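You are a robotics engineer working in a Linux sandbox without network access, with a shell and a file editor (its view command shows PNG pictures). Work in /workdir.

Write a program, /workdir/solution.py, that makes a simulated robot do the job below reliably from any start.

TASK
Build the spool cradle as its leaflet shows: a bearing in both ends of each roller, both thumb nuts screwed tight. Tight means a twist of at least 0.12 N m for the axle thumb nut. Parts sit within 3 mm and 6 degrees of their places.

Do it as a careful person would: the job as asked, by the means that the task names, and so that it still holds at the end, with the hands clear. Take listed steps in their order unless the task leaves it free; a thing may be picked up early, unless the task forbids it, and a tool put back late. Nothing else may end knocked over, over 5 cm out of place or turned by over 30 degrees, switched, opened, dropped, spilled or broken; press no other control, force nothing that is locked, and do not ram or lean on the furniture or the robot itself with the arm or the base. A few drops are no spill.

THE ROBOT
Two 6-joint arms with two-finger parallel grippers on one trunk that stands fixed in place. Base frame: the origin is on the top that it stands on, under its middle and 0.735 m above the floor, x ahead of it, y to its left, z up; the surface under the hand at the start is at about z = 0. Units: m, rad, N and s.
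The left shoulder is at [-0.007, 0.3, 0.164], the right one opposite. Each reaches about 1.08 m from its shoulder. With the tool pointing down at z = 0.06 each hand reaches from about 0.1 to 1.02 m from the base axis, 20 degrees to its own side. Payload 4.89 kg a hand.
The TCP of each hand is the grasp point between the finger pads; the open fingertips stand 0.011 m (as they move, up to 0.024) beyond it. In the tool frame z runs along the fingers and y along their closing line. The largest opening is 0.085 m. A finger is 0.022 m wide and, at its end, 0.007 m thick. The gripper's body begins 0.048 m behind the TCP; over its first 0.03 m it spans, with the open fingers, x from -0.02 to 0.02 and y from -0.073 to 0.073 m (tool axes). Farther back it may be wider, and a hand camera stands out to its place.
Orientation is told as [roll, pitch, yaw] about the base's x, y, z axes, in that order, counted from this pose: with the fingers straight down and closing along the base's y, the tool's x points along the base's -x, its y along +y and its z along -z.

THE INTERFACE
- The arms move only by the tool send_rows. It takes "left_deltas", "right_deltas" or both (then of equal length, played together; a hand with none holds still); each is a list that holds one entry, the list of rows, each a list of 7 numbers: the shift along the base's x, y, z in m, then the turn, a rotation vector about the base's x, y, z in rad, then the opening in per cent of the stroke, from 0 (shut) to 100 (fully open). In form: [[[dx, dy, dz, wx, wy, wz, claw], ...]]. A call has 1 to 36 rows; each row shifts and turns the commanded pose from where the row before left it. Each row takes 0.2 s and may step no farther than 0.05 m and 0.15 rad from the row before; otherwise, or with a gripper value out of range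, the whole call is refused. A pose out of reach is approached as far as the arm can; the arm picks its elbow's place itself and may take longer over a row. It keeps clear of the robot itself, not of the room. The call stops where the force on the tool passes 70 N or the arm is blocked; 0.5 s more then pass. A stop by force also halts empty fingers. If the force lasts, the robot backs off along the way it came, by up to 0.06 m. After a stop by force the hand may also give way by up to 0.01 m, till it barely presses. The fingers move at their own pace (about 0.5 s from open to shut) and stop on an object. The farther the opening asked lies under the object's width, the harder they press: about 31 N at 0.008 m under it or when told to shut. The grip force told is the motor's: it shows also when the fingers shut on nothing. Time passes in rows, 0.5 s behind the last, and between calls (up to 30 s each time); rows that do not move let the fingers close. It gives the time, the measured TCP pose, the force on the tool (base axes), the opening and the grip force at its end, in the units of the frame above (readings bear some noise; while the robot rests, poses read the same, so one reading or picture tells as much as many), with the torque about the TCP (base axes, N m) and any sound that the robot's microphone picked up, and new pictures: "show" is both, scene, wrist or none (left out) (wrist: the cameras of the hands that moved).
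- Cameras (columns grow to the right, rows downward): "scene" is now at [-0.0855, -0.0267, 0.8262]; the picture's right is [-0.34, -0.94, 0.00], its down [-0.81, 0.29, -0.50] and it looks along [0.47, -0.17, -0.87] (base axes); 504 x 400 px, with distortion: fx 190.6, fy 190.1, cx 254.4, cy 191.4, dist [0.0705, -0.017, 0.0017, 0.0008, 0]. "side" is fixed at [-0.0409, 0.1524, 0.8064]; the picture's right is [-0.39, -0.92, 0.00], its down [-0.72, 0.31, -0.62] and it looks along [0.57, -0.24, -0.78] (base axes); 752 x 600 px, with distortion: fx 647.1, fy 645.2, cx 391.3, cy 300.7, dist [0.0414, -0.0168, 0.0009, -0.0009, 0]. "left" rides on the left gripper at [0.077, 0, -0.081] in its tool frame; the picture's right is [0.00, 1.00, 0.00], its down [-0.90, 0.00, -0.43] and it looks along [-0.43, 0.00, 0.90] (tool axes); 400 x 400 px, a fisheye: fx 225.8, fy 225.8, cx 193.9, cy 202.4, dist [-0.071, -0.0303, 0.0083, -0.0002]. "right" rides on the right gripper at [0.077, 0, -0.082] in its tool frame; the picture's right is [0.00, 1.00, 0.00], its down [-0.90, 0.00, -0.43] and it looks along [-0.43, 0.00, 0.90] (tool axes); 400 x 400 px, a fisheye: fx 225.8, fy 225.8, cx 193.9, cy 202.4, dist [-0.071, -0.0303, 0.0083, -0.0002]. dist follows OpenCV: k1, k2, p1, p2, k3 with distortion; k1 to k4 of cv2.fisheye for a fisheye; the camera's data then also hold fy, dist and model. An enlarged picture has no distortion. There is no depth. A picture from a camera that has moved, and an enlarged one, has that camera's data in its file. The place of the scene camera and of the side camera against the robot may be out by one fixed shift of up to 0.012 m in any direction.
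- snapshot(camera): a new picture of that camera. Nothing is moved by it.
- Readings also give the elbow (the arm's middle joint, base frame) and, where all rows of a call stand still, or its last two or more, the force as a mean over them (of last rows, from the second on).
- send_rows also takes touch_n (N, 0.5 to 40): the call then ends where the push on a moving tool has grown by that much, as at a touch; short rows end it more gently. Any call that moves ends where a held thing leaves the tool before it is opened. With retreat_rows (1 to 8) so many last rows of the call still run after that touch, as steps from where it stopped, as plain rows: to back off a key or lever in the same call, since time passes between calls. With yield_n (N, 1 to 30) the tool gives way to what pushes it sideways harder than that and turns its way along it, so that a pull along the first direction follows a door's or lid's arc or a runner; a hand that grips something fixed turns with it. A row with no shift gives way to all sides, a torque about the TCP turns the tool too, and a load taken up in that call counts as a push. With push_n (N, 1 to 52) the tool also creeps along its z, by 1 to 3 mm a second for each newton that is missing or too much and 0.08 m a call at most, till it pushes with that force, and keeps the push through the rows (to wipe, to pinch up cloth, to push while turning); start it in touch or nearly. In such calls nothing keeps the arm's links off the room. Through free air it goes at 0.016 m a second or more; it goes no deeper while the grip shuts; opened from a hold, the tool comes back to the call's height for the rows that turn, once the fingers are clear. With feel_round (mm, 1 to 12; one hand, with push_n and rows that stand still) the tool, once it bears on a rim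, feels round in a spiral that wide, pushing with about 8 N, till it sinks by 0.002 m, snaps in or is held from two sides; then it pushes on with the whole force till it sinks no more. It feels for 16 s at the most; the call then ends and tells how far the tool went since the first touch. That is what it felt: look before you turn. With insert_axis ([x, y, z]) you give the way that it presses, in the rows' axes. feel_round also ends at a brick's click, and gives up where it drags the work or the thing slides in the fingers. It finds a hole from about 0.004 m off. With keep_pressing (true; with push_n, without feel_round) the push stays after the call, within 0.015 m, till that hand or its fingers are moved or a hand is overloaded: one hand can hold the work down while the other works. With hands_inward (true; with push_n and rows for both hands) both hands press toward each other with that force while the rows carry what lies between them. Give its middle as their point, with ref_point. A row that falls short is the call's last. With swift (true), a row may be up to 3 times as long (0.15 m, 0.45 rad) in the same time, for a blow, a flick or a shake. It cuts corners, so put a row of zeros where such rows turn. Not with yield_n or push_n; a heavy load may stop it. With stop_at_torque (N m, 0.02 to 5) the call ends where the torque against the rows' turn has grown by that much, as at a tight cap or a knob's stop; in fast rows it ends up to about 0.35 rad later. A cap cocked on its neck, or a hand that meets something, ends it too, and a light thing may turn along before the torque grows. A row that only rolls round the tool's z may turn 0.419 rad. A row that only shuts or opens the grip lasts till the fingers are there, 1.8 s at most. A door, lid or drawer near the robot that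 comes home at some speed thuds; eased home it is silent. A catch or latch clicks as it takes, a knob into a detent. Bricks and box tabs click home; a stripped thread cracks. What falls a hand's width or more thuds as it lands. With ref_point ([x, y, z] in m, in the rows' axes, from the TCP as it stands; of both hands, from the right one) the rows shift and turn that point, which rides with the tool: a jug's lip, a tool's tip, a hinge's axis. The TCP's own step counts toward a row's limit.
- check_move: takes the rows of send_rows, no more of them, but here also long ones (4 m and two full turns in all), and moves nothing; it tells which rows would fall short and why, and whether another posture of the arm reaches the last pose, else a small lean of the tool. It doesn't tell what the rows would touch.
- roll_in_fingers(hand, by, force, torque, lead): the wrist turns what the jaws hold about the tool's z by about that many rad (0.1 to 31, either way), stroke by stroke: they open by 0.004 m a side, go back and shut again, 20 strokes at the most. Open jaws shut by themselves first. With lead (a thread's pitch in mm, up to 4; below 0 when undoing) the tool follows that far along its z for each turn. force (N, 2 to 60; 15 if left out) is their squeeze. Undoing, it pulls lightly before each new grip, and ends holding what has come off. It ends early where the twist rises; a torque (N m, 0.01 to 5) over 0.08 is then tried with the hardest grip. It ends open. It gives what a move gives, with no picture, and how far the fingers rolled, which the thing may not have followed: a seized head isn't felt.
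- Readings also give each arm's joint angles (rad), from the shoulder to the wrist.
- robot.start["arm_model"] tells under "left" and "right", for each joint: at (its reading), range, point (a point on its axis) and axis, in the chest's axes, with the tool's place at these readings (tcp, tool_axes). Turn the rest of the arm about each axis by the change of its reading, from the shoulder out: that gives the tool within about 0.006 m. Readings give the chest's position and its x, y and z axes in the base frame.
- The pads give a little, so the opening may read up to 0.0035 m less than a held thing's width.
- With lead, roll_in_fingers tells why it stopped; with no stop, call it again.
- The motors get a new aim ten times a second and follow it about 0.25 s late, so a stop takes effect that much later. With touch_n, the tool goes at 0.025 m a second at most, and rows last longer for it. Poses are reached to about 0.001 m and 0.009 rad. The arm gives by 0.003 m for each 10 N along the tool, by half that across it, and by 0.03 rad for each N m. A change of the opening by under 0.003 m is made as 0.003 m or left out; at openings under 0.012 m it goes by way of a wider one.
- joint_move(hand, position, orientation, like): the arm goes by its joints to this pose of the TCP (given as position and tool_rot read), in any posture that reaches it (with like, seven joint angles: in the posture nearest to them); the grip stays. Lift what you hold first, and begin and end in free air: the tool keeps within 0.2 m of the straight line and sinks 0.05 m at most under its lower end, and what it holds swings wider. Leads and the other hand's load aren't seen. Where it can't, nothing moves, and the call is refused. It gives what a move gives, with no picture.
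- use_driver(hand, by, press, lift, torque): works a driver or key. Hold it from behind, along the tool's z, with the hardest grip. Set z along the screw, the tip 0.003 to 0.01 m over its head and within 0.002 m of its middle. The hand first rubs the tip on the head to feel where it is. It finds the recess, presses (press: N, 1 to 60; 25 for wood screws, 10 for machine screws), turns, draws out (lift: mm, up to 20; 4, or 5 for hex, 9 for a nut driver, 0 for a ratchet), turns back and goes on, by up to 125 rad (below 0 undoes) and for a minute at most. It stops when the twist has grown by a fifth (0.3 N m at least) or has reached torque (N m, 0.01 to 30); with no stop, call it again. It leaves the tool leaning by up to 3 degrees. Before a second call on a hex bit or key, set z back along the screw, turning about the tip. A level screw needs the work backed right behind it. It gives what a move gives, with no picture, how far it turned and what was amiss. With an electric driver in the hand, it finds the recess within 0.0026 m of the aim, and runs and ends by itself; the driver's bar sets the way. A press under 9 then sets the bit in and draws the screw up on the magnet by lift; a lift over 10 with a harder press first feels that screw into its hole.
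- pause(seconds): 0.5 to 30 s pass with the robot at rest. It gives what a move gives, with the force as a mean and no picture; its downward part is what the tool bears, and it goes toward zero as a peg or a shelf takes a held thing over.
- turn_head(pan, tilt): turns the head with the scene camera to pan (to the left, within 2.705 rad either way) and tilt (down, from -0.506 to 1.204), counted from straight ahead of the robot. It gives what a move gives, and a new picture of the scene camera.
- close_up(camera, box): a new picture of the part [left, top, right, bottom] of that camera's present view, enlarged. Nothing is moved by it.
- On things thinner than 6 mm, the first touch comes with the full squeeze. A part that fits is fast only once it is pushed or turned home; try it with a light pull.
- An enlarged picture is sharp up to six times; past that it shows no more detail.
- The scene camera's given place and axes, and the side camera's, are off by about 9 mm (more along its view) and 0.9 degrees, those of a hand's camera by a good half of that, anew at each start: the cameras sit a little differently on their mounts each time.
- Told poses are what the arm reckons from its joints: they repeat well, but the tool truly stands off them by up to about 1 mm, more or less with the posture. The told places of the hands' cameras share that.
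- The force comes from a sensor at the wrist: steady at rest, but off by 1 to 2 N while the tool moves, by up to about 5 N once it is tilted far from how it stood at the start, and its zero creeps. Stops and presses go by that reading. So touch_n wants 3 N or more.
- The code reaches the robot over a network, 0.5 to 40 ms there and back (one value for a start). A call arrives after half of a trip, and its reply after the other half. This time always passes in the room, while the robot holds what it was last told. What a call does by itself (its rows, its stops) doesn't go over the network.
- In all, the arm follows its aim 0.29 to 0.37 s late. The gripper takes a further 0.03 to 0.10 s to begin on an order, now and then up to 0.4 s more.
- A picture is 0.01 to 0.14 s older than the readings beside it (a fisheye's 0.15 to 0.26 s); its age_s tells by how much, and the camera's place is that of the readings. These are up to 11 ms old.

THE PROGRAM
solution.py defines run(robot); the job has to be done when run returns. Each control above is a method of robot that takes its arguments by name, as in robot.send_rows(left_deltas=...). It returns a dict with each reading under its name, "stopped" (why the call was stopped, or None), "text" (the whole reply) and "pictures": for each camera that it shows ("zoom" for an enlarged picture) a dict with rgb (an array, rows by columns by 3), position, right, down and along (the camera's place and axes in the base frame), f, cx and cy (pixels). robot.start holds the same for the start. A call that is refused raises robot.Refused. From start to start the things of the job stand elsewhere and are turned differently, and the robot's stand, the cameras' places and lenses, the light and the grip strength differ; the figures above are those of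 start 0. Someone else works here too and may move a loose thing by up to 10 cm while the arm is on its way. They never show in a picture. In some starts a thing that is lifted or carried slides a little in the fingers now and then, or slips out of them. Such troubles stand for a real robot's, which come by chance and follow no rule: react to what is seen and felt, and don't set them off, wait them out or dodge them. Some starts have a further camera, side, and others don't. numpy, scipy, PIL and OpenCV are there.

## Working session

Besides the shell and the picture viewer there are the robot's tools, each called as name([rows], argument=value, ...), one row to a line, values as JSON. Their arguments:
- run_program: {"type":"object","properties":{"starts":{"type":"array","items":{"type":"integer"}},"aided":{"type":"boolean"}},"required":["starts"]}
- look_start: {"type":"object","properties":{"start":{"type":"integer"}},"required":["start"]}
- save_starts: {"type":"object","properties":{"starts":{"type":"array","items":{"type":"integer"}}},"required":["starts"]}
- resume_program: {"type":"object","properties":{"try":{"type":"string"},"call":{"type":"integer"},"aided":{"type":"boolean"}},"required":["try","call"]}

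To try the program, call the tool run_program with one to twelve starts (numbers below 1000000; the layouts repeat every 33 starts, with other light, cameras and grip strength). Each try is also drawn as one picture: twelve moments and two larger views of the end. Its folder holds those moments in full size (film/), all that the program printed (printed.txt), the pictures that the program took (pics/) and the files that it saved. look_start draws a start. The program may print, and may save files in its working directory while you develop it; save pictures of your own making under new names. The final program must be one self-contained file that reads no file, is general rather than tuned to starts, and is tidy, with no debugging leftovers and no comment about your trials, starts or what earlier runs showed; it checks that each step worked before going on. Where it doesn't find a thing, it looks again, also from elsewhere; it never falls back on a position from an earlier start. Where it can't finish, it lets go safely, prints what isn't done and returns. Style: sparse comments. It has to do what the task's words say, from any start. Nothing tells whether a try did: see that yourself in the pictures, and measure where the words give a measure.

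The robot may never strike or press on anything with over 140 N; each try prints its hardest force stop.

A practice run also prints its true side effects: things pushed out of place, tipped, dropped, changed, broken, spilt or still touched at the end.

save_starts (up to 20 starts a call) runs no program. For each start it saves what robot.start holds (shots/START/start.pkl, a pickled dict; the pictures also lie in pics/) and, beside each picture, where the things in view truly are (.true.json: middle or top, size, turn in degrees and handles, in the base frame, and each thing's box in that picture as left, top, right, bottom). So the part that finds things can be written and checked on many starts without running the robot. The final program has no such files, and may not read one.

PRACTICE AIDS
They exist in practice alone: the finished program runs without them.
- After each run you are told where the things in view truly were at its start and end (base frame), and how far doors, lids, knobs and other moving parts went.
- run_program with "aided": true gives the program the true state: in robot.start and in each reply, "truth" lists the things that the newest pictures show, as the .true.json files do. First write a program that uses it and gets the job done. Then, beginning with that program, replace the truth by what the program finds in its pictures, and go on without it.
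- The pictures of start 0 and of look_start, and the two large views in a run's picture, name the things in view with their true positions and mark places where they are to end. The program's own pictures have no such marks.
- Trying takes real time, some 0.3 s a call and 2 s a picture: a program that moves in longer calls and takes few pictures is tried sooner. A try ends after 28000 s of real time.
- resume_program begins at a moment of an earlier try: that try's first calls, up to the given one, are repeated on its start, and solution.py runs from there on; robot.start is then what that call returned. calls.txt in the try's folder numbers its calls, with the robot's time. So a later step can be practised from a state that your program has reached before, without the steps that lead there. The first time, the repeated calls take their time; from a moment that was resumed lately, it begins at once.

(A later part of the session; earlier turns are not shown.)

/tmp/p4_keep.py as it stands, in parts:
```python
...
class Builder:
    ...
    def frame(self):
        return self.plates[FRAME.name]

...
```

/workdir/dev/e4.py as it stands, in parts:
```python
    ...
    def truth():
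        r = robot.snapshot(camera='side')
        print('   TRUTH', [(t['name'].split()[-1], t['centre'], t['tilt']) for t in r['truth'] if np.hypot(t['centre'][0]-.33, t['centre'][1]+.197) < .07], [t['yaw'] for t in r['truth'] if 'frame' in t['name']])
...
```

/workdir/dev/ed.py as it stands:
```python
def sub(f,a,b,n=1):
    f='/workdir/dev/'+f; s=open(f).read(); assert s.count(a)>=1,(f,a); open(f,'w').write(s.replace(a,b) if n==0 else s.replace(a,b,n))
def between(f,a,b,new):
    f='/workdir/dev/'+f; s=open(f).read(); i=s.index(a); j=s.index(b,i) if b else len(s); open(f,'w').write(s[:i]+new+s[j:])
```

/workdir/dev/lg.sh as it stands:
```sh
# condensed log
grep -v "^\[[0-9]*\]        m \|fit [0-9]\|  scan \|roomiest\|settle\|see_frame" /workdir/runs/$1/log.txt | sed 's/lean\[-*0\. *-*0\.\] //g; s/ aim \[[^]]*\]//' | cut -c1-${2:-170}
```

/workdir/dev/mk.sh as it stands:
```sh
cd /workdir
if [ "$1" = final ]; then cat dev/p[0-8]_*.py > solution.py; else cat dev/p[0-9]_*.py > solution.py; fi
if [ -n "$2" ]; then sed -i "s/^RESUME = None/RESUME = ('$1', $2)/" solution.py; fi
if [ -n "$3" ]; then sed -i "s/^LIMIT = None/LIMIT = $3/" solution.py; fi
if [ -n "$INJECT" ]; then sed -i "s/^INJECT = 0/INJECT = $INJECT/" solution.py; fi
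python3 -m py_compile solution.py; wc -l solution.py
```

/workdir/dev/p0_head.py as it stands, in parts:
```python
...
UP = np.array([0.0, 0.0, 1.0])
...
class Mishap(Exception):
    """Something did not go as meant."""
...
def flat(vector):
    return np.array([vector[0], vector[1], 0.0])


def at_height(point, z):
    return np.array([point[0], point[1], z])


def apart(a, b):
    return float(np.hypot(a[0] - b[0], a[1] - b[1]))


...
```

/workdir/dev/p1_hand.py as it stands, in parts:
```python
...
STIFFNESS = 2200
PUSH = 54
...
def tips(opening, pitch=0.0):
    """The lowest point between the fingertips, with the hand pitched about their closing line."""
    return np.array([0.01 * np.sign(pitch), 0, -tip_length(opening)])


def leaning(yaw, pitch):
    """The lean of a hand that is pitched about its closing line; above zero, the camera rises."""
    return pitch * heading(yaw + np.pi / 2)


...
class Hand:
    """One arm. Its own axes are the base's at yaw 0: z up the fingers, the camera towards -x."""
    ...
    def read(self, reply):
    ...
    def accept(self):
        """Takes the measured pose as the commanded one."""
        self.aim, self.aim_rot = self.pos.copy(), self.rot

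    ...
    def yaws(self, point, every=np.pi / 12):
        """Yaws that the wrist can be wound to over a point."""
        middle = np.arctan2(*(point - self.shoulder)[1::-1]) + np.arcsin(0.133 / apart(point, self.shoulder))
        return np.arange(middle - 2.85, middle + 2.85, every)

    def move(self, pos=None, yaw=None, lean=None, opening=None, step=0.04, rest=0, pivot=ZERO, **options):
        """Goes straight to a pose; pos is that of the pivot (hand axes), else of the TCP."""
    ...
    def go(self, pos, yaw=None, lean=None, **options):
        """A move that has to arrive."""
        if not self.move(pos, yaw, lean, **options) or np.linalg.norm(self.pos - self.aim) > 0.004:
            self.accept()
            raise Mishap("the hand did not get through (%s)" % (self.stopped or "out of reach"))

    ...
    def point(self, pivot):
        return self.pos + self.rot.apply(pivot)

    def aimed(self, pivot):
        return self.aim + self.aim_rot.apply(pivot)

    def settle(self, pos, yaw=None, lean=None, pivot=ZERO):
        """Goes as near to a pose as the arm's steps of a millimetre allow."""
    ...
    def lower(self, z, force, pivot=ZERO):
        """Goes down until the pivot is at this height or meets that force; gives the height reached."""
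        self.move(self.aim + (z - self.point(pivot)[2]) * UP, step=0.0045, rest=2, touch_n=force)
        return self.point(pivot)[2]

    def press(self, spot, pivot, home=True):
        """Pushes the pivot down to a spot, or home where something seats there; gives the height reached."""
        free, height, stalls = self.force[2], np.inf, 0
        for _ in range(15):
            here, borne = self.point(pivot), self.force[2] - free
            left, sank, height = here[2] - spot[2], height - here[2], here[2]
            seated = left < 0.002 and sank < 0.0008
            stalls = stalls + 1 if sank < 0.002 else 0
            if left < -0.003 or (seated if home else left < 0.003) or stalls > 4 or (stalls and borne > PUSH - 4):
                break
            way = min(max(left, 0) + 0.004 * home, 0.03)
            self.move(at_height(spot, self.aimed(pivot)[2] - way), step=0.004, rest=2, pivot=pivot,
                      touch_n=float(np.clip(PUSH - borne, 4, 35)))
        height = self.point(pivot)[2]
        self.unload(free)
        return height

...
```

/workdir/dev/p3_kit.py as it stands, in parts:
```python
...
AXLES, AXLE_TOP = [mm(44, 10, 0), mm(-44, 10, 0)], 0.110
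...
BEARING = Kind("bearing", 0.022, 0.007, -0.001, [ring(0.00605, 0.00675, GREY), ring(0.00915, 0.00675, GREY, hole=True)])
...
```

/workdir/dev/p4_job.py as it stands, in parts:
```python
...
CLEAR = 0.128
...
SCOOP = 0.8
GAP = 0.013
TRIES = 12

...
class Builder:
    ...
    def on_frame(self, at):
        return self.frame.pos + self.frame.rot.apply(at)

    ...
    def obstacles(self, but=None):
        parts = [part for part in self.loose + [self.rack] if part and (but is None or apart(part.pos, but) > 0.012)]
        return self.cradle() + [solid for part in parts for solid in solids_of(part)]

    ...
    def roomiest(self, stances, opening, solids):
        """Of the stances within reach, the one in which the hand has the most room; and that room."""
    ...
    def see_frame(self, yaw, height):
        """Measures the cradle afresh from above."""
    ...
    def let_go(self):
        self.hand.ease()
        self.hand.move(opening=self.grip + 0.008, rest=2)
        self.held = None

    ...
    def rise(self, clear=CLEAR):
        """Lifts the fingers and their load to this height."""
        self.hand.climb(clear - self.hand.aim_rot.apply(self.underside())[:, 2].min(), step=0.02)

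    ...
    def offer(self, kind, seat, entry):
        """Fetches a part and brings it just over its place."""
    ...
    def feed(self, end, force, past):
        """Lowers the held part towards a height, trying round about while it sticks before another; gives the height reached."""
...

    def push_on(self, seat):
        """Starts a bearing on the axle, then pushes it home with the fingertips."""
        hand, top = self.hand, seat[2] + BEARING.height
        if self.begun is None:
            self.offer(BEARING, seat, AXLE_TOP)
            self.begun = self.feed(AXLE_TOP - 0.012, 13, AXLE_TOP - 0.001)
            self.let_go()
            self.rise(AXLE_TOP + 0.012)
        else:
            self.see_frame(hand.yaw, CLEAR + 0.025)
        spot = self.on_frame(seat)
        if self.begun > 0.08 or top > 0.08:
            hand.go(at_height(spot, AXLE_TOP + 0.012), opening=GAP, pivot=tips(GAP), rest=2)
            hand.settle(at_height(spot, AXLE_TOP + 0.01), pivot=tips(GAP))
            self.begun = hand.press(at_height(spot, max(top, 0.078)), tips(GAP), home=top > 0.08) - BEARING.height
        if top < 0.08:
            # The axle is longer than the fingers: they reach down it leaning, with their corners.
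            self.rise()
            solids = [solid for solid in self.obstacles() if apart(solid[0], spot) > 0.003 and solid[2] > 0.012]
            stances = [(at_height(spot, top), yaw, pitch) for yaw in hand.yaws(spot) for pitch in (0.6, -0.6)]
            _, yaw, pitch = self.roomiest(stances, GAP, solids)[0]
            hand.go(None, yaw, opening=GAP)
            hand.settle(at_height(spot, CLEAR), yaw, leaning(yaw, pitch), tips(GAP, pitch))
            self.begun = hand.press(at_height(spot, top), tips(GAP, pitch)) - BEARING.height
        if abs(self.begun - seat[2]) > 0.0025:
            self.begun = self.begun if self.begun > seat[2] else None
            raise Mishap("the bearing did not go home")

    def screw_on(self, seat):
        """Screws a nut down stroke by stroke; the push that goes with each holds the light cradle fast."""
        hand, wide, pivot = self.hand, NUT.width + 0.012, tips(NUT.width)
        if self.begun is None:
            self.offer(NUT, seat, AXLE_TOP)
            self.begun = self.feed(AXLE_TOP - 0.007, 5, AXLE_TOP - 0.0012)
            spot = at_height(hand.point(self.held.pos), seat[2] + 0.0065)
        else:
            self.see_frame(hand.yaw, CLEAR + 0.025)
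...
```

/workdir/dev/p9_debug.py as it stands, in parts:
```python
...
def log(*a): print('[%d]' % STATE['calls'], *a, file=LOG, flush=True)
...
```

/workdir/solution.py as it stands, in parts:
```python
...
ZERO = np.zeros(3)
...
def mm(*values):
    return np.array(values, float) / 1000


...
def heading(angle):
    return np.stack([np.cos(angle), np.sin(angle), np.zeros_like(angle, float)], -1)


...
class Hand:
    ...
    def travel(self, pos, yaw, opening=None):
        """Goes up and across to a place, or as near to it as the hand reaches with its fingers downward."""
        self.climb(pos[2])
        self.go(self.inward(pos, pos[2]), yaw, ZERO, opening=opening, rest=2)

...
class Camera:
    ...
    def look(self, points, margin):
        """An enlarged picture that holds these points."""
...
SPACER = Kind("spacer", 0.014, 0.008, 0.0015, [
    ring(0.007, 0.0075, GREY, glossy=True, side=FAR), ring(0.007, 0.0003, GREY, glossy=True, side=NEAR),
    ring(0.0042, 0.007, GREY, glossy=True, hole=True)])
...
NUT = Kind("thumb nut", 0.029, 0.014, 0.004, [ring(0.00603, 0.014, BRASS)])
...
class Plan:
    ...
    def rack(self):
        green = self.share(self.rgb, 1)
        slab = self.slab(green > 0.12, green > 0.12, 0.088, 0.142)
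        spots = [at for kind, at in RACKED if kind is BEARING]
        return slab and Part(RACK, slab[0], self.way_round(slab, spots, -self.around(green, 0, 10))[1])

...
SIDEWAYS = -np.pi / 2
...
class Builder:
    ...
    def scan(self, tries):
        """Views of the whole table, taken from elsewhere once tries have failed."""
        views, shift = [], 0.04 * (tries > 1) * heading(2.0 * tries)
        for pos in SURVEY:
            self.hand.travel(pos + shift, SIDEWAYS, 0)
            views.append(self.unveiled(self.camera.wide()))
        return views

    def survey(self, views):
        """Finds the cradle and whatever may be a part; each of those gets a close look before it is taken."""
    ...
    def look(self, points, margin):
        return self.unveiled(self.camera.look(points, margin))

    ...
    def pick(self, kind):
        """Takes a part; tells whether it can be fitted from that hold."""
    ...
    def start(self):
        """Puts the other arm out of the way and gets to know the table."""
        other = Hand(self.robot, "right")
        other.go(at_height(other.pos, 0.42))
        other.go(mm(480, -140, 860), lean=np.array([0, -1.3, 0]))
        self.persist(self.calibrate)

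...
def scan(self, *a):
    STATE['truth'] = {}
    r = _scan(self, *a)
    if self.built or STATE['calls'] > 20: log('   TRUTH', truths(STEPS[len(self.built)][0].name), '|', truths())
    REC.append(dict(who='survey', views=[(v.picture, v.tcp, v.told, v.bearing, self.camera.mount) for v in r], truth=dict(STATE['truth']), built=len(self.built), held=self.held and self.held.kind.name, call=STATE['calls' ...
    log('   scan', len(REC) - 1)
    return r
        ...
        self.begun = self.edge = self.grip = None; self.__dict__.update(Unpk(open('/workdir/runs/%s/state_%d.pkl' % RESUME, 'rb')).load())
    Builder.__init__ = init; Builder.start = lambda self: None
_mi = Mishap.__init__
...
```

View /workdir/runs/041_start69/film.png

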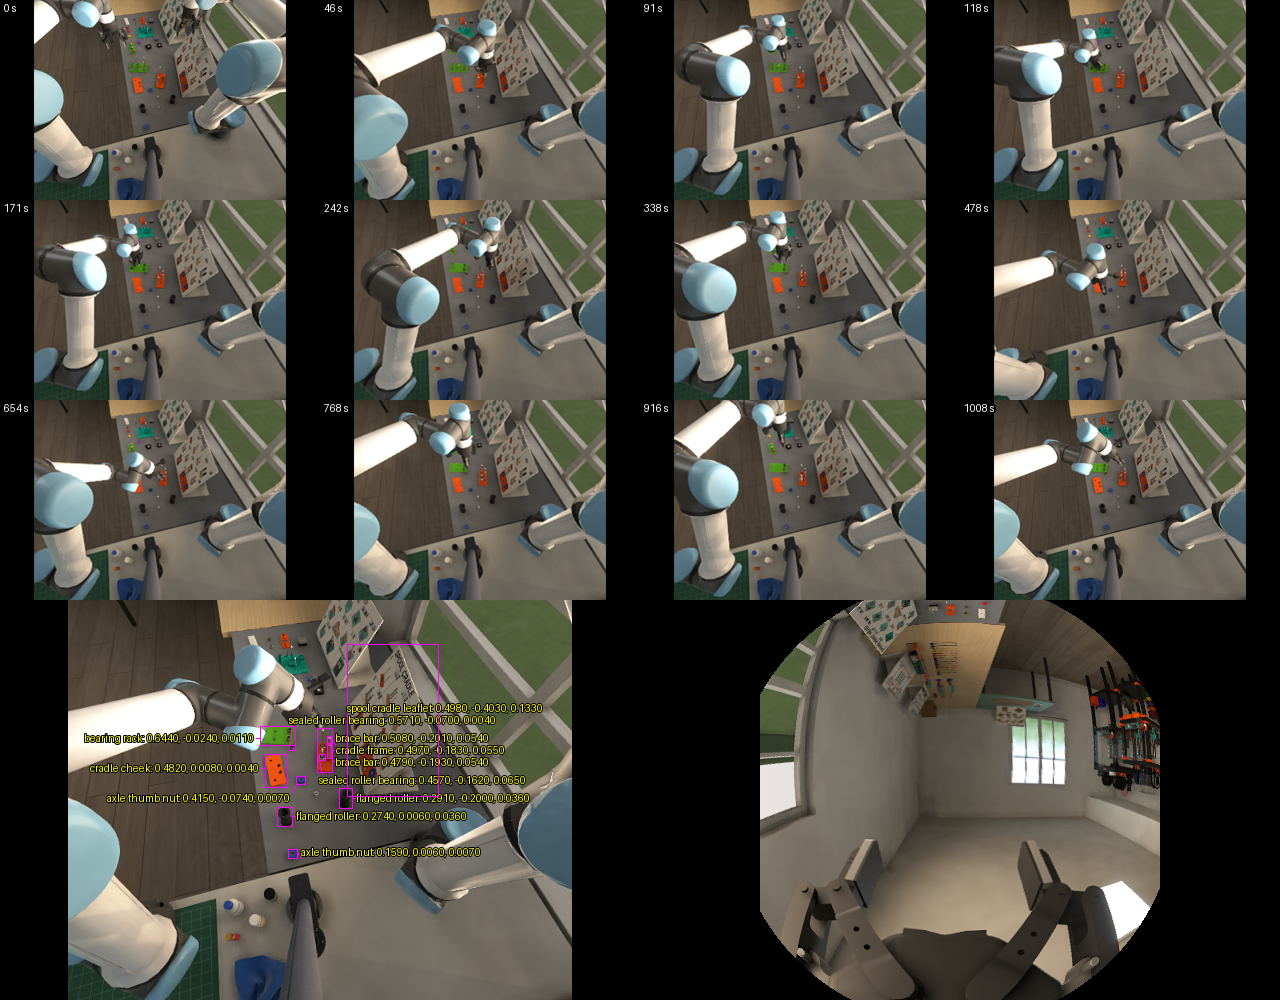

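```bash
cd /workdir; cat > dev/e10.py <<'EOF'
import json
def run(robot):
    np.set_printoptions(precision=1, suppress=True, linewidth=200)
    L = Hand(robot, 'left'); L.claw = 0.013
    def show(tag):
        r = robot.snapshot(camera='left')
        print(tag, 'pos', L.pos*1e3, 'F', L.force, 'open %.1f' % (L.opening*1e3), (L.stopped or '')[:25], [(t['name'].split()[-1], (np.array(t['centre'])*1e3).round(1).tolist(), t['tilt']) for t in r['truth'] if ('frame' in t['name'] or ('bearing' in t['name'] and 0.4 < t['centre'][0] < 0.47))])
    show('start')
    for i in range(10):
        r = robot.send_rows(left_deltas=[[[0,0,-0.002,0,0,0,100*0.013/0.085]]+[[0]*6+[100*0.013/0.085]]*2]); L.read(r)
        show(i)
        if L.force[2] > 55: break
    robot.close_up(camera='left', box=[100,100,300,300])
EOF
cat dev/p0_head.py dev/p1_hand.py dev/e10.py > solution.py
```

```text
(no output)
```

resume_program(try="041_start69", call=165, aided=true)

```text
start 69: the program ran to its end; ended at 289 s after 22 calls; force stops 0; side effects: cr bearing1 is still touched; cr bearing1 does not stay where it was left; picture: runs/042_start69/film.png
truly, at the start (base frame, m): cradle frame middle [0.48, -0.164, 0.055], turned -20.0 degrees; sealed roller bearing middle [0.678, 0.017, 0.015], turned 164.0 degrees; sealed roller bearing middle [0.637, 0.029, 0.015], turned 164.0 degrees; sealed roller bearing middle [0.666, -0.023, 0.015], turned 164.0 degrees; sealed roller bearing middle [0.625, -0.012, 0.015], turned 164.0 degrees; flanged roller middle [0.274, 0.006, 0.036], turned 23.0 degrees; axle spacer middle [0.271, -0.099, 0.004], turned 144.0 degrees; brace bar middle [0.65, -0.077, 0.051], turned 164.0 degrees; flanged roller middle [0.291, -0.2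, 0.036], turned -150.0 degrees; axle spacer middle [0.349, -0.114, 0.004], turned 60.0 degrees; brace bar middle [0.61, -0.065, 0.051], turned 164.0 degrees; cradle cheek middle [0.482, 0.008, 0.004], turned 1.0 degrees; axle thumb nut middle [0.415, -0.074, 0.007], turned 85.0 degrees; axle thumb nut middle [0.159, 0.006, 0.007], turned 30.0 degrees; spool cradle leaflet middle [0.498, -0.403, 0.133], turned 172.0 degrees; bearing rack middle [0.644, -0.024, 0.011], turned 164.0 degrees
truly, at the end (base frame, m): cradle frame middle [0.485, -0.166, 0.055], turned -20.0 degrees; sealed roller bearing middle [0.678, 0.017, 0.015], turned 164.0 degrees; sealed roller bearing middle [0.447, -0.142, 0.067], turned -127.0 degrees; sealed roller bearing middle [0.53, -0.172, 0.014], turned 178.0 degrees; sealed roller bearing middle [0.571, -0.07, 0.004], turned 130.0 degrees; flanged roller middle [0.274, 0.006, 0.036], turned 23.0 degrees; axle spacer middle [0.271, -0.099, 0.004], turned 144.0 degrees; brace bar middle [0.466, -0.175, 0.054], turned -136.0 degrees; flanged roller middle [0.291, -0.2, 0.036], turned -150.0 degrees; axle spacer middle [0.349, -0.114, 0.004], turned 60.0 degrees; brace bar middle [0.494, -0.185, 0.054], turned 0.0 degrees; cradle cheek middle [0.482, 0.008, 0.004], turned 1.0 degrees; axle thumb nut middle [0.415, -0.074, 0.007], turned 85.0 degrees; axle thumb nut middle [0.159, 0.006, 0.007], turned 30.0 degrees; bearing rack middle [0.644, -0.024, 0.011], turned 164.0 degrees; spool cradle leaflet middle [0.498, -0.403, 0.133], turned 172.0 degrees
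start pos [ 442.6 -133.4  103.1] F [-2.2  3.4 22.8] open 13.1  [('frame', [484.0, -165.0, 55.0], 0), ('bearing', [446.0, -141.0, 75.0], 0)]
0 pos [ 442.8 -133.4  103. ] F [-2.4  3.5 25.1] open 13.1  [('frame', [484.0, -165.0, 55.0], 0), ('bearing', [446.0, -141.0, 75.0], 1)]
1 pos [ 442.7 -133.3  102.4] F [-1.1  3.4 28.3] open 13.1  [('frame', [484.0, -165.0, 55.0], 0), ('bearing', [446.0, -141.0, 74.0], 4)]
2 pos [ 442.9 -133.5  102.2] F [-3.1  6.6 33.5] open 13.7  [('frame', [484.0, -166.0, 55.0], 0), ('bearing', [446.0, -141.0, 74.0], 4)]
3 pos [ 442.8 -133.4  102. ] F [-1.3  3.5 35.5] open 13.1  [('frame', [484.0, -166.0, 55.0], 0), ('bearing', [446.0, -141.0, 74.0], 4)]
4 pos [ 442.6 -133.5  101.9] F [-1.5  3.6 39.4] open 13.1  [('frame', [484.0, -166.0, 55.0], 0), ('bearing', [446.0, -141.0, 74.0], 4)]
5 pos [ 442.7 -133.5  101.6] F [-1.9  3.9 42.9] open 13.7  [('frame', [485.0, -166.0, 55.0], 0), ('bearing', [447.0, -141.0, 74.0], 4)]
6 pos [ 443.1 -133.4  101. ] F [-2.5  4.5 47.1] open 13.7  [('frame', [485.0, -166.0, 55.0], 0), ('bearing', [447.0, -142.0, 73.0], 4)]
7 pos [ 443.2 -133.5  100.5] F [-2.8  5.  49.3] open 13.7  [('frame', [485.0, -166.0, 55.0], 0), ('bearing', [447.0, -142.0, 73.0], 4)]
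8 pos [ 443.1 -133.7   95.3] F [-1.9  4.  42.9] open 13.7  [('frame', [485.0, -166.0, 55.0], 0), ('bearing', [447.0, -142.0, 68.0], 4)]
9 pos [ 443.6 -133.9   94.4] F [-2.1  3.7 44.7] open 13.7  [('frame', [485.0, -166.0, 55.0], 0), ('bearing', [447.0, -142.0, 67.0], 4)]
```

```bash
cd /workdir; cat > dev/t27.py <<'EOF'
import re,glob,sys,numpy as np
np.set_printoptions(precision=1,suppress=True,linewidth=200)
num=lambda s:np.array([float(x) for x in re.findall(r'-?\d+\.?\d*(?:e-?\d+)?',s)])
for d in sorted(sum([glob.glob('/workdir/runs/%s*'%p) for p in sys.argv[1:]],[])):
    L=open(d+'/log.txt').read().split('\n'); cur=None; last=None; out=[]
    for l in L:
        if 'see_frame' in l:
            v=num(l[l.index('(frame'):]); p,yaw=v[:2],v[-1]
            if cur and cur['rows'] and last is not None:
                at=cur['at']; R=lambda y:np.array([[np.cos(np.radians(y)),-np.sin(np.radians(y))],[np.sin(np.radians(y)),np.cos(np.radians(y))]])
                a=last[0]+R(last[1])@at[:2]; b=p+R(yaw)@at[:2]; o=a-[60,420]; o/=np.linalg.norm(o); t=np.array([-o[1],o[0]])
                print(d[-11:],int(at[2]),'shift out %.1f side %.1f'%((b-a)@o,(b-a)@t),'|',' '.join('%d:%d/%d,%d'%(z,F[2],F[:2]@o,F[:2]@t) for z,F in cur['rows'])[:150])
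                cur=None
            last=(p,yaw)
        elif '>> mount' in l:
            if not(cur and cur['rows']): cur=dict(at=num(l[l.index('mount'):]),rows=[]) if 'bearing' in l else None
            else: cur['done']=1
        elif " m {" in l and cur and 'done' not in cur and 'touch_n' in l:
            cur['rows'].append((num(l[l.index('} pos'):])[2],num(l[l.index(' F ['):])[:3]))
EOF
python3 dev/t27.py 031 041 | grep " 11 " | cut -c1-190
```

```text
/031_start1 11 shift out 1.5 side -0.0 | 130:32/-5,0 94:19/-2,0 123:1/-2,0 97:11/-3,0 70:21/-5,2 44:29/-5,0 44:40/-8,1
031_start33 11 shift out 2.1 side 0.7 | 130:1/0,0 112:25/-3,-2 101:24/-2,0 123:0/0,0 103:20/-3,-1 76:29/-2,-1 46:28/-2,-1 43:38/-4,-1 43:47/-5,-1
031_start37 11 shift out 0.9 side -0.2 | 130:31/-5,0 92:13/0,0 122:0/2,0 94:2/2,0 70:15/2,0 44:23/1,0 44:33/-1,-1
031_start38 11 shift out 1.1 side -0.2 | 122:19/-5,0 101:17/-1,0 123:0/0,0 101:21/-4,0 71:19/0,-1 43:26/-2,-1 43:38/-4,1
031_start39 11 shift out 1.8 side 0.4 | 121:16/-3,0 101:15/-1,-1 123:0/1,2 100:15/0,0 69:14/0,1 43:22/-1,0 43:31/-3,0
031_start39 11 shift out -0.1 side 0.7 | 123:-1/1,0 101:16/-1,0 72:20/-2,0 43:23/0,0 43:32/-1,0
031_start40 11 shift out 0.0 side 0.0 | 121:16/-1,0 101:17/-1,0 123:0/0,0 101:17/-1,0 71:17/-1,0 43:22/0,0 43:30/-1,0
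031_start41 11 shift out 0.8 side 0.1 | 121:16/-1,0 101:16/-1,0 123:0/0,0 101:19/-3,-2 71:18/-1,0 43:23/0,-2 43:32/-3,-1
031_start42 11 shift out 1.6 side 1.1 | 129:2/-1,0 109:18/-2,0 101:17/-1,0 124:0/0,-1 101:20/-2,-3 72:20/-1,-2 43:25/-2,-3 43:36/-5,-4
031_start43 11 shift out -0.3 side 1.2 | 130:2/0,0 107:16/-2,1 101:16/-1,1 123:0/0,0 100:16/-1,0 69:16/-2,0 43:26/-1,-1 43:35/-4,0
031_start44 11 shift out 2.2 side 1.7 | 129:0/0,0 117:0/0,0 115:28/-1,0 101:28/-1,-1 123:-1/0,-2 103:20/-2,-3 76:29/-3,-3 46:28/-3,-3 43:38/-4,-3 43:1/0,-2
041_start69 11 shift out 0.8 side 1.7 | 126:23/-4,-2 100:23/-2,0 123:0/-1,1 102:20/-5,0 72:23/-3,-1 43:24/-5,0 42:33/-4,0 42:42/-8,0
041_start69 11 shift out 7.6 side -0.6 | 128:31/-6,0 127:1/0,0 112:22/-3,1 102:23/-3,1 123:1/0,1 104:24/-3,0 96:5/1,2 95:4/1,2 95:6/0,0 93:3/0,3 94:4/0,2 94:7/-1,2
041_start69 11 shift out -0.4 side 0.2 | 123:1/0,2 95:5/0,2 95:3/0,2 94:3/0,1 94:3/0,2 94:4/0,2 94:4/0,2
041_start69 11 shift out -0.3 side 0.7 | 123:1/0,2 94:4/0,1 94:3/0,1 94:3/0,1 94:3/0,1 94:3/0,2 94:3/0,2
041_start69 11 shift out -1.0 side 0.7 | 123:1/0,1 94:5/0,1 94:3/0,1 94:4/0,1 94:3/0,2 94:3/0,1 94:3/0,2
041_start69 11 shift out -0.1 side 0.7 | 123:1/0,2 94:1/0,2 93:3/0,1 93:3/0,1 93:3/0,1 93:3/0,1 93:4/0,1
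041_start71 11 shift out -0.2 side 0.5 | 130:1/0,0 130:2/0,0 113:24/0,0 101:25/0,0 123:0/0,0 103:25/-4,-1 76:32/-3,0 45:33/-3,0 44:45/-4,-1 45:4/0,0 45:17/3,-1 45:32/-1,-1
041_start73 11 shift out 1.4 side 0.0 | 122:18/-3,1 102:17/-2,0 123:-1/-1,0 102:17/-4,-1 73:18/-4,-1 43:19/-3,-2 43:29/-3,-2
041_start74 11 shift out 0.9 side -2.1 | 129:3/0,-1 110:22/-1,-1 102:22/-3,0 123:1/0,1 102:23/-3,0 81:46/-6,-4 79:5/0,2 59:26/0,1 43:37/-2,1 43:48/-3,0
041_start75 11 shift out 0.8 side 1.0 | 130:2/0,0 129:0/0,0 110:17/0,1 101:17/0,0 123:0/0,0 101:20/-3,-2 71:19/-3,-1 43:25/-2,-1 43:38/-7,-3
041_start76 11 shift out 0.7 side 0.7 | 121:15/-3,0 100:15/-1,1 123:0/-2,1 100:19/-4,0 69:15/-4,1 43:26/-5,1 43:38/-8,0
```

```bash
cd /workdir; sh dev/lg.sh 041_start75 200 | awk -F'[][]' '$2>=232 && $2<=335' | grep "see_stray\|muster\|feel" | cut -c1-130; echo; sh dev/lg.sh 041_start71 200 | awk -F'[][]' '$2>=157 && $2<=221' | grep "see_stray\|muster\|feel\|survey" | cut -c1-130; echo;  sh dev/lg.sh 041_start73 200 | awk -F'[][]' '$2>=483 && $2<=505' | grep "see_stray\|muster\|feel\|survey" | cut -c1-230; grep -n "TRUTH" runs/041_start71/log.txt | sed -n 4,5p | cut -c1-200
```

```text
[251]    feel_axle bearing [44. 10. 76.] -> None 
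[251]    muster bearing [44. 10. 76.] -> False 
[254]    see_stray bearing [ 410. -128.    8.] -> [(bearing [ 423.1 -124.1    8. ] None), 0.7845] 
[256]    see_stray bearing [398. -72.   0.] -> [(bearing [400.6 -77.4   0. ] 1.6200), 0.6222] 
[258]    see_stray bearing [594. -28.   5.] -> [(bearing [604.5 -17.5   5. ] None), 0.8107] 
[260]    see_stray bearing [ 434. -100.   83.] -> [(bearing [445.8 -97.4  83. ] None), 0.9336] 
[262]    see_stray bearing [307. -12.   0.] -> [(bearing [313.5 -16.    0. ] 3.0600), 0.4309] 
[264]    see_stray bearing [404.   3.   0.] -> [(bearing [401.3 -11.6   0. ] 2.8800), 0.4172] 
[266]    see_stray bearing [337.  10.   0.] -> [(bearing [346.2  23.1   0. ] 2.7000), 0.5763] 
[268]    see_stray bearing [368.  11.   0.] -> [(bearing [375.8  24.1   0. ] 2.7000), 0.5853] 
[270]    see_stray bearing [174.  32.   0.] -> [(bearing [170.   42.5   0. ] 2.8800), 0.6618] 
[272]    see_stray bearing [ 424. -114.    8.] -> [(bearing [ 438.4 -102.2    8. ] 2.7000), 0.7061] 
[274]    see_stray bearing [ 232. -126.    0.] -> [(bearing [ 230.6 -122.1    0. ] 2.1600), 0.5425] 
[276]    see_stray bearing [ 378. -116.    8.] -> [(bearing [ 364.7 -102.9    8. ] 1.0800), 0.7169] 
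[307]    feel_axle bearing [44. 10. 76.] -> None 
[307]    muster bearing [44. 10. 76.] -> False 
[310]    see_stray bearing [ 436. -104.   83.] -> [(bearing [445.2 -98.8  83. ] None), 0.9384] 
[312]    see_stray bearing [ 410. -128.    8.] -> [(bearing [ 423.1 -124.1    8. ] None), 0.7958] 
[314]    see_stray bearing [ 364. -106.   83.] -> [(bearing [358.6 -99.5  83. ] None), 0.9528] 
[316]    see_stray bearing [406.   3.   0.] -> [(bearing [395.4  -7.6   0. ] 1.8000), 0.4177] 
[318]    see_stray bearing [337.  10.   0.] -> [(bearing [343.5  24.4   0. ] 3.0600), 0.5755] 
[320]    see_stray bearing [310. -15.   0.] -> [(bearing [316.5  -1.9   0. ] 2.8800), 0.4501] 
[322]    see_stray bearing [366.  12.   0.] -> [(bearing [375.2  23.8   0. ] 2.8800), 0.5733] 
[324]    see_stray bearing [ 424. -114.    8.] -> [(bearing [ 438.4 -102.2    8. ] 1.4400), 0.6855] 
[326]    see_stray bearing [176.  34.   0.] -> [(bearing [168.   43.2   0. ] 0.1800), 0.6765] 
[328]    see_stray bearing [ 226. -130.    0.] -> [(bearing [ 229.9 -120.8    0. ] 2.3400), 0.5698] 
[330]    see_stray bearing [592. -26.   5.] -> [(bearing [603.8 -19.5   5. ] None), 0.9549] 
[332]    see_stray bearing [ 376. -122.    8.] -> [(bearing [ 361.4 -107.6    8. ] 3.0600), 0.6717] 

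[157]    survey [6] -> [6] (frame [ 324. -176.    0.] yaw171.0)(rack [602. -24.   0.] yaw153.0)thumb nut[246.  -4.] thumb nut[174.
[171]    feel_axle bearing [44. 10. 11.] -> None 
[171]    muster bearing [44. 10. 11.] -> False 
[174]    see_stray bearing [ 328. -172.    8.] -> [(bearing [ 341.1 -158.9    8. ] 0.3600), 0.4954] 
[176]    see_stray bearing [ 274. -168.    8.] -> [(bearing [ 259.4 -156.2    8. ] 3.0600), 0.4098] 
[178]    see_stray bearing [ 535. -223.    0.] -> [(bearing [ 520.4 -208.6    0. ] 2.7000), 0.4075] 
[180]    see_stray bearing [412. -32.   0.] -> [(bearing [414.6 -29.4   0. ] 0.9000), 0.5449] 
[182]    see_stray bearing [ 350. -174.    8.] -> [(bearing [ 340.7 -159.6    8. ] None), 0.8801] 
[184]    see_stray bearing [634.   2.   5.] -> [(bearing [645.8   8.5   5. ] None), 0.8730] 

[483]    survey [6] -> [6] (frame [ 422.7 -169.5    0. ] yaw45.6)(rack [636. -38.   0.] yaw-177.0)thumb nut[ 239. -165.]
[491]    feel_axle thumb nut [44. 10. 99.] -> None 
[491]    muster thumb nut [44. 10. 99.] -> False 
[494]    see_stray thumb nut [ 426. -240.    0.] -> [(thumb nut [ 419.7 -227.1    0. ] 2.7000), 0.4351] 
[496]    see_stray thumb nut [ 224. -168.    0.] -> [(thumb nut [ 240.8 -164.6    0. ] None), 1.1000] 
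[498]    see_stray thumb nut [ 252. -152.    0.] -> [(thumb nut [ 240.8 -164.4    0. ] None), 1.1000] 
[500]    see_stray thumb nut [ 240. -148.    0.] -> [(thumb nut [ 240.8 -164.3    0. ] None), 1.1000] 
[502]    see_stray thumb nut [ 260. -162.    0.] -> [(thumb nut [ 245.  -168.3    0. ] 1.8000), 0.2164] 
209:[276]    TRUTH  | 
231:[311]    TRUTH  | 
```

```bash
cd /workdir; cp dev/p1_hand.py dev/old_p1_v7.txt; cp dev/p4_job.py dev/old_p4_v7.txt; cp dev/p3_kit.py dev/old_p3_v7.txt; python3 - <<'EOF'
import sys; sys.path.insert(0,'/workdir/dev')
from ed import *
between('p1_hand.py','    def press(self','' ,'''    def sag(self, force):
        """How far the arm gives under a push from below: upward, and a little outward."""
        return force / STIFFNESS * (UP + 0.18 * flat(self.pos - self.shoulder) / apart(self.pos, self.shoulder))

    def press(self, spot, pivot, home):
        """From a touch, pushes the pivot down to a spot, or home where something seats there; gives the height reached."""
        free, height, stops = self.force[2], np.inf, 0
        for _ in range(15):
            here, borne = self.point(pivot), self.force[2] - free
            left, sank, height = here[2] - spot[2], height - here[2], here[2]
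            seated = left < 0.002 and sank < 0.0008
            if left < -0.003 or (seated if home else left < 0.003) or stops > 2:
                break
            # A stop takes the push away; it is built up again before the next long stroke.
            way = 0.009 if borne < 8 else min(max(left, 0) + 0.004 * home, 0.03)
            stops += not self.move(at_height(spot - self.sag(max(borne, 20)), self.aimed(pivot)[2] - way), step=0.004,
                                   rest=2, pivot=pivot, touch_n=float(np.clip(PUSH - borne, 4, 35)))
        height = self.point(pivot)[2]
        self.unload(free)
        return height

    def bear(self, force):
        """Pushes down on what is held."""
        self.move(self.aim - self.sag(force), step=0.004, rest=2)

    def ease(self):
        """Stops pushing downward."""
        self.move(self.aim + self.sag(STIFFNESS * max(self.pos[2] + 0.0003 - self.aim[2], 0)))

    def unload(self, free):
        """Eases off until the hand no longer pushes."""
        for _ in range(4):
            self.move(self.aim + self.sag(max(self.force[2] - free, 0)) + 0.003 * UP, step=0.008, rest=2)
            if self.force[2] - free < 3:
                break
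        self.accept()

''')
between('p4_job.py','    def push_on(self','    def screw_on','''    def push(self, seat, pitch):
        """Pushes a bearing down its axle with the fingertips, aimed at it afresh since a push off its middle jams it."""
        hand, pivot, top = self.hand, tips(GAP, pitch), seat[2] + BEARING.height
        self.rise()
        self.see_frame(hand.yaw, CLEAR + 0.025)
        spot, yaw = at_height(self.on_frame(seat), top if pitch else max(top, REACH)), hand.yaw
        if pitch:
            solids = [solid for solid in self.obstacles() if apart(solid[0], spot) > 0.003 and solid[2] > 0.012]
            _, yaw, pitch = self.roomiest([(spot, yaw, way * pitch) for yaw in hand.yaws(spot) for way in (1, -1)], GAP, solids)[0]
            pivot = tips(GAP, pitch)
        hand.go(at_height(spot, CLEAR), yaw, opening=GAP, pivot=tips(GAP))
        hand.settle(at_height(spot, CLEAR), yaw, leaning(yaw, pitch), pivot)
        if hand.lower(spot[2] - 0.004, 5, pivot) < max(self.begun - 0.005, top - 0.0025):
            self.begun = None
            raise Mishap("the bearing is not on the axle")
        reached = hand.press(spot, pivot, home=spot[2] == top) - BEARING.height
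        self.begun = max(reached, seat[2])
        if abs(reached + BEARING.height - spot[2]) > (0.0025 if spot[2] == top else 0.005):
            raise Mishap("the bearing did not go down its axle")

    def push_on(self, seat):
        """Starts a bearing on the axle and pushes it home; the fingers reach its foot only by leaning."""
        if self.begun is None:
            self.offer(BEARING, seat, AXLE_TOP)
            self.begun = self.feed(AXLE_TOP - 0.012, 13, AXLE_TOP - 0.001)
            self.let_go()
        if max(self.begun, seat[2]) > REACH - 0.003:
            self.push(seat, 0)
        if seat[2] < REACH - 0.003:
            self.push(seat, 0.6)

''')
sub('p4_job.py','GAP = 0.013\n','GAP, REACH = 0.013, 0.078\n')
EOF
sh dev/mk.sh 041_start69 136 4; grep -n "for n in ('lower'" dev/p9_debug.py
```

```text
1492 solution.py
36:for n in ('lower', 'press', 'settle'): traced(Hand, n, hs)
```

resume_program(try="041_start69", call=136, aided=true)

```text
start 69: the program ran to its end; ended at 300 s after 47 calls; force stops 0; side effects: none; picture: runs/043_start69/film.png
truly, at the start (base frame, m): cradle frame middle [0.48, -0.164, 0.055], turned -20.0 degrees; sealed roller bearing middle [0.678, 0.017, 0.015], turned 164.0 degrees; sealed roller bearing middle [0.637, 0.029, 0.015], turned 164.0 degrees; sealed roller bearing middle [0.666, -0.023, 0.015], turned 164.0 degrees; sealed roller bearing middle [0.625, -0.012, 0.015], turned 164.0 degrees; flanged roller middle [0.274, 0.006, 0.036], turned 23.0 degrees; axle spacer middle [0.271, -0.099, 0.004], turned 144.0 degrees; brace bar middle [0.65, -0.077, 0.051], turned 164.0 degrees; flanged roller middle [0.291, -0.2, 0.036], turned -150.0 degrees; axle spacer middle [0.349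, -0.114, 0.004], turned 60.0 degrees; brace bar middle [0.61, -0.065, 0.051], turned 164.0 degrees; cradle cheek middle [0.482, 0.008, 0.004], turned 1.0 degrees; axle thumb nut middle [0.415, -0.074, 0.007], turned 85.0 degrees; axle thumb nut middle [0.159, 0.006, 0.007], turned 30.0 degrees; spool cradle leaflet middle [0.498, -0.403, 0.133], turned 172.0 degrees; bearing rack middle [0.644, -0.024, 0.011], turned 164.0 degrees
truly, at the end (base frame, m): cradle frame middle [0.483, -0.164, 0.055], turned -20.0 degrees; sealed roller bearing middle [0.677, 0.017, 0.015], turned 164.0 degrees; sealed roller bearing middle [0.445, -0.14, 0.015], turned -128.0 degrees; sealed roller bearing middle [0.528, -0.17, 0.015], turned 178.0 degrees; sealed roller bearing middle [0.571, -0.07, 0.004], turned 130.0 degrees; flanged roller middle [0.274, 0.006, 0.036], turned 23.0 degrees; axle spacer middle [0.271, -0.099, 0.004], turned 144.0 degrees; brace bar middle [0.464, -0.173, 0.054], turned -136.0 degrees; flanged roller middle [0.291, -0.2, 0.036], turned -150.0 degrees; axle spacer middle [0.349, -0.114, 0.004], turned 60.0 degrees; brace bar middle [0.492, -0.183, 0.054], turned 0.0 degrees; cradle cheek middle [0.482, 0.008, 0.004], turned 1.0 degrees; axle thumb nut middle [0.415, -0.074, 0.007], turned 85.0 degrees; axle thumb nut middle [0.159, 0.006, 0.007], turned 30.0 degrees; bearing rack middle [0.643, -0.024, 0.011], turned 164.0 degrees; spool cradle leaflet middle [0.498, -0.403, 0.133], turned 172.0 degrees
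```

```bash
cd /workdir; cat runs/043_start69/log.txt | grep -v "fit [0-9]\|roomiest" | sed "s/{'step': 0.004, 'rest': 2, 'pivot': array(\[[^]]*\]), //; s/ T \[.*//; s/lean\[-*0\. *-*0\.\] //g" | awk -F'[][]' '$2>=148' | cut -c1-170
```

```text
[148]    see_held -> None (bearing [  0.4  -0.  -22.5] yaw156.3) open 22.0
[150]    settle [ 442.7 -139.2  115. ] -1.5295 [-0. -0. -0.] [  0.4  -0.  -22.5] -> None pos [ 442.4 -139.1  137.1] aim [ 442.7 -138.8  137.5] F [-0.2  0.9  0.5] open 22.
[151]    lower 0.0980 13 [  0.4  -0.  -22.5] -> 0.1067 pos [ 443.2 -139.4  129.2] aim [ 442.7 -138.8  129.2] F [-0.1  0.7  1.8] open 22.0 stopped in row
[157]    see_frame -1.5292 0.1530 -> None (frame [ 481.6 -163.6    0. ] yaw-19.9)
[160]    settle [ 443.7 -139.2  128. ] -1.5292 [0. 0. 0.] [  0.    0.  -23.7] -> None pos [ 443.5 -139.6  151.5] aim [ 443.7 -139.2  151.7] F [-0.3  0.2  0.8] open 12.8 
[161]    lower 0.0740 5 [  0.    0.  -23.7] -> 0.1134 pos [ 443.5 -139.5  137.1] aim [ 443.7 -139.2  137.1] F [-0.5  0.7  2.3] open 12.8 stopped in row
[162]        m 'touch_n': 35.0} pos [ 443.5 -139.3  136.9] aim [ 442.7 -137.9  128.1] F [-1.9  1.3 19.3] open 12.8 
[163]        m 'touch_n': 35.0} pos [ 443.8 -139.5  112.2] aim [ 442.7 -137.9   98.1] F [-1.4  1.9 28. ] open 13.1 
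[164]        m 'touch_n': 28.3} pos [ 443.8 -139.3  100.2] aim [ 442.5 -137.5   87.6] F [-0.9  1.6 27.7] open 12.8 
[165]    press [ 443.7 -139.2   78. ] [  0.    0.  -23.7] -> 0.0765 pos [ 443.9 -139.7  102.1] aim [ 443.9 -139.7  102.1] F [-0.4  0.7  0.8] open 12.8 
[169]    see_frame -1.5240 0.1530 -> None (frame [ 481.8 -163.9    0. ] yaw-19.9)
[174]    settle [ 443.8 -139.5  128. ] 1.8758 [-572.3 -180.2    0. ] [ 10.    0.  -23.7] -> None pos [ 442.1 -135.5  153.3] aim [ 442.3 -134.7  153.2] F [1.1 0.6 2. ] ope
[175]    lower 0.0140 5 [ 10.    0.  -23.7] -> 0.0772 pos [ 442.3 -134.6  102.4] aim [ 442.3 -134.7  102.4] F [1.1 0.7 3.6] open 12.8 stopped in row
[176]        m 'touch_n': 35.0} pos [ 442.2 -134.2  102. ] aim [ 441.3 -133.3   93.4] F [ 0.8 -0.9 20.2] open 12.8 
[177]        m 'touch_n': 35.0} pos [ 442.4 -134.1   76.1] aim [ 441.3 -133.3   63.4] F [ 0.6  1.6 28.9] open 13.1 
[178]        m 'touch_n': 28.700000000000003} pos [ 442.3 -133.7   48.1] aim [ 441.1 -133.    33.4] F [-0.7  2.8 31.8] open 13.1 
[179]        m 'touch_n': 25.8} pos [ 442.1 -133.5   42.7] aim [ 441.  -132.8   24.4] F [ 0.5  0.6 41.4] open 13.1 
[180]        m 'touch_n': 16.200000000000003} pos [ 442.3 -133.6   42.5] aim [ 440.5 -132.1   20.4] F [-0.5  0.9 49.4] open 13.1 
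[181]    press [ 443.8 -139.5   18. ] [ 10.    0.  -23.7] -> 0.0175 pos [ 442.5 -135.1   44. ] aim [ 442.5 -135.1   44. ] F [0.9 0.5 2.3] open 12.8 
[182] LIMIT 'limit' 
[183] END frame[ 483 -164   55]/0 bearing[677  17  15]/0 bearing[ 445 -140   15]/1 bearing[ 528 -170   15]/0 bearing[571 -70   4]/0 roller[274   6  36]/0 spacer[271 -99  
```

```bash
cd /workdir; cp runs/041_start69/state_136.pkl runs/041_start69/state_171.pkl; sh dev/mk.sh 041_start69 171 4; sed -i "s/^    Builder.__init__ = init; Builder.start = lambda self: None/    def start(self): self.hand.read(self.robot.start); self.hand.accept(); self.hand.claw = GAP; self.begun = 0.06\n    Builder.__init__ = init; Builder.start = start/" solution.py; python3 -m py_compile solution.py
```

```text
1492 solution.py
```

resume_program(try="041_start69", call=171, aided=true)

```text
start 69: the program ran to its end; ended at 311 s after 13 calls; force stops 0; side effects: none; picture: runs/044_start69/film.png
truly, at the start (base frame, m): cradle frame middle [0.48, -0.164, 0.055], turned -20.0 degrees; sealed roller bearing middle [0.678, 0.017, 0.015], turned 164.0 degrees; sealed roller bearing middle [0.637, 0.029, 0.015], turned 164.0 degrees; sealed roller bearing middle [0.666, -0.023, 0.015], turned 164.0 degrees; sealed roller bearing middle [0.625, -0.012, 0.015], turned 164.0 degrees; flanged roller middle [0.274, 0.006, 0.036], turned 23.0 degrees; axle spacer middle [0.271, -0.099, 0.004], turned 144.0 degrees; brace bar middle [0.65, -0.077, 0.051], turned 164.0 degrees; flanged roller middle [0.291, -0.2, 0.036], turned -150.0 degrees; axle spacer middle [0.349, -0.114, 0.004], turned 60.0 degrees; brace bar middle [0.61, -0.065, 0.051], turned 164.0 degrees; cradle cheek middle [0.482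, 0.008, 0.004], turned 1.0 degrees; axle thumb nut middle [0.415, -0.074, 0.007], turned 85.0 degrees; axle thumb nut middle [0.159, 0.006, 0.007], turned 30.0 degrees; spool cradle leaflet middle [0.498, -0.403, 0.133], turned 172.0 degrees; bearing rack middle [0.644, -0.024, 0.011], turned 164.0 degrees
truly, at the end (base frame, m): cradle frame middle [0.49, -0.175, 0.055], turned -18.0 degrees; sealed roller bearing middle [0.678, 0.017, 0.015], turned 164.0 degrees; sealed roller bearing middle [0.451, -0.153, 0.015], turned -125.0 degrees; sealed roller bearing middle [0.535, -0.179, 0.015], turned -180.0 degrees; sealed roller bearing middle [0.571, -0.07, 0.004], turned 130.0 degrees; flanged roller middle [0.274, 0.006, 0.036], turned 23.0 degrees; axle spacer middle [0.271, -0.099, 0.004], turned 144.0 degrees; brace bar middle [0.471, -0.185, 0.054], turned -134.0 degrees; flanged roller middle [0.291, -0.2, 0.036], turned -150.0 degrees; axle spacer middle [0.349, -0.114, 0.004], turned 60.0 degrees; brace bar middle [0.5, -0.194, 0.054], turned 2.0 degrees; cradle cheek middle [0.482, 0.008, 0.004], turned 1.0 degrees; axle thumb nut middle [0.415, -0.074, 0.007], turned 85.0 degrees; axle thumb nut middle [0.159, 0.006, 0.007], turned 30.0 degrees; spool cradle leaflet middle [0.498, -0.403, 0.133], turned 172.0 degrees; bearing rack middle [0.644, -0.024, 0.011], turned 164.0 degrees
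```

```bash
cd /workdir; d=$(ls -d runs/04*_start69 | tail -1); cat $d/log.txt | grep -v "fit [0-9]\|roomiest" | sed "s/{'step': 0.004, 'rest': 2, 'pivot': array(\[[^]]*\]), //; s/ T \[.*//; s/lean\[-*0\. *-*0\.\] //g" | cut -c1-150 | head -40
```

```text
[171] >> mount bearing [-44.  10.  11.]
[174]    see_frame 1.8636 0.1530 -> None (frame [ 488.8 -175.5    0. ] yaw-17.4)
[176]    settle [ 449.8 -152.8  128. ] 1.8680 [-573.7 -175.7    0. ] [ 10.    0.  -23.7] -> None pos [ 448.  -148.6  153.4] aim [ 448.3 -147.9  153.2]
[177]    lower 0.0140 5 [ 10.    0.  -23.7] -> 0.0651 pos [ 447.9 -148.4   90.4] aim [ 448.3 -147.9   90.4] F [0.9 1.  2.7] open 12.4 stopped in row
[178]        m 'touch_n': 35.0} pos [ 447.6 -147.5   90.1] aim [ 447.4 -146.6   81.4] F [ 0.3 -2.  18.2] open 12.4 
[179]        m 'touch_n': 35.0} pos [ 447.9 -147.4   65.8] aim [ 447.4 -146.6   51.4] F [-2.  -1.  31.6] open 12.8 
[180]        m 'touch_n': 25.099999999999998} pos [ 447.5 -147.3   43. ] aim [ 447.  -146.    24.8] F [-1.2 -0.8 40.6] open 12.8 
[181]        m 'touch_n': 16.1} pos [ 447.5 -147.5   42.6] aim [ 446.6 -145.4   20.8] F [-1.9 -1.  46.9] open 12.8 
[182]    press [ 449.8 -152.8   18. ] [ 10.    0.  -23.7] -> 0.0175 pos [ 447.8 -149.1   44.2] aim [ 447.8 -149.1   44.2] F [1.2 1.  1.8] open 12.4 
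[183] LIMIT 'limit' 
[184] END frame[ 490 -175   55]/0 bearing[678  17  15]/0 bearing[ 451 -153   15]/0 bearing[ 535 -179   15]/0 bearing[571 -70   4]/0 roller[274   6  36
```

```bash
cd /workdir; cat > dev/e11.py <<'EOF'
import pickle, traceback
def pack(v, mount):
    p = {k: x for k, x in v.picture.items() if k not in ('rgb', 'truth')}
    p['png'] = cv2.imencode('.png', v.picture['rgb'])[1]
    return (p, v.tcp, v.told, v.bearing, mount, np.packbits(v.free))
class Spy:
    def __init__(self, robot): self._r = robot; self.truth = {}
    def __getattr__(self, n):
        f = getattr(self._r, n)
        if n in ('start', 'Refused'): return f
        def g(**k):
            r = f(**k)
            for t in r.get('truth', []): self.truth[(t['name'], tuple(t['centre']))] = t
            return r
        return g
def run(robot):
    robot = Spy(robot); b = Builder(robot); D = dict(looks=[]); hand = b.hand
    try:
        b.start()
        robot.truth = {}
        views = b.scan(0); b.survey(views); D['before'] = [pack(v, b.camera.mount) for v in views]; D['truth0'] = list(robot.truth.values())
        D['state'] = dict(frame=b.frame[1:], rack=b.rack[1:], edge=b.edge, leaflet=b.leaflet, loose=[(p.kind.name, p.pos, p.rot) for p in b.loose])
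        rng = np.random.default_rng(int(b.frame.pos[0] * 1e6))
        for n, kind in enumerate([SPACER, NUT, BEARING, SPACER, NUT, BEARING, BEARING, BEARING]):
            try:
                b.pick(kind); b.rise()
                spot = mm(rng.uniform(220, 560), rng.uniform(-190, 20), 152)
                way = 0.03 * heading(rng.uniform(0, 7)); yaw = SIDEWAYS + rng.uniform(-1, 1)
                hand.go(spot - way, yaw, leaning(yaw, rng.choice([0, 0.4, 0.7, 0.8])), rest=1)
                hand.move(hand.aim + 2 * way * rng.random(), opening=kind.width + 0.008, step=0.02, rest=2); b.held = None
                hand.accept(); hand.go(None, lean=ZERO)
            except Mishap as e:
                print(kind.name, e); hand.accept(); hand.move(opening=0.05, rest=2); b.held = None; b.rise()
        robot.truth = {}
        views = b.scan(0); D['after'] = [pack(v, b.camera.mount) for v in views]; D['truth1'] = T = list(robot.truth.values())
        for t in T:
            if any(k in t['name'] for k in ('roller bearing', 'spacer', 'nut')):
                c = np.array(t['centre']); print(t['name'].split()[-1], (c * 1e3).astype(int), t['tilt'], end='; ')
                if not (0.1 < c[0] < 0.72 and -0.33 < c[1] < 0.13 and c[2] > 0): continue
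                yaw = SIDEWAYS if c[1] > -0.08 else -SIDEWAYS; looks = []
                for dy, out in ((0, 0.077), (0, 0.0), (1.57, 0.0)):
                    y = yaw + dy * (1 if yaw < 0 else -1)
                    hand.travel(at_height(c, CLEAR + 0.025) + out * heading(y), y, 0.06)
                    looks.append(pack(b.look([flat(c), flat(c) + 0.025 * UP], 0.035), b.camera.mount))
                D['looks'].append((t, looks))
    except Exception: print(traceback.format_exc()[-400:])
    pickle.dump(D, open('d.pkl', 'wb'))
EOF
cat dev/p[0-4]_*.py dev/e11.py > solution.py; python3 -m py_compile solution.py
```

```text
(no output)
```

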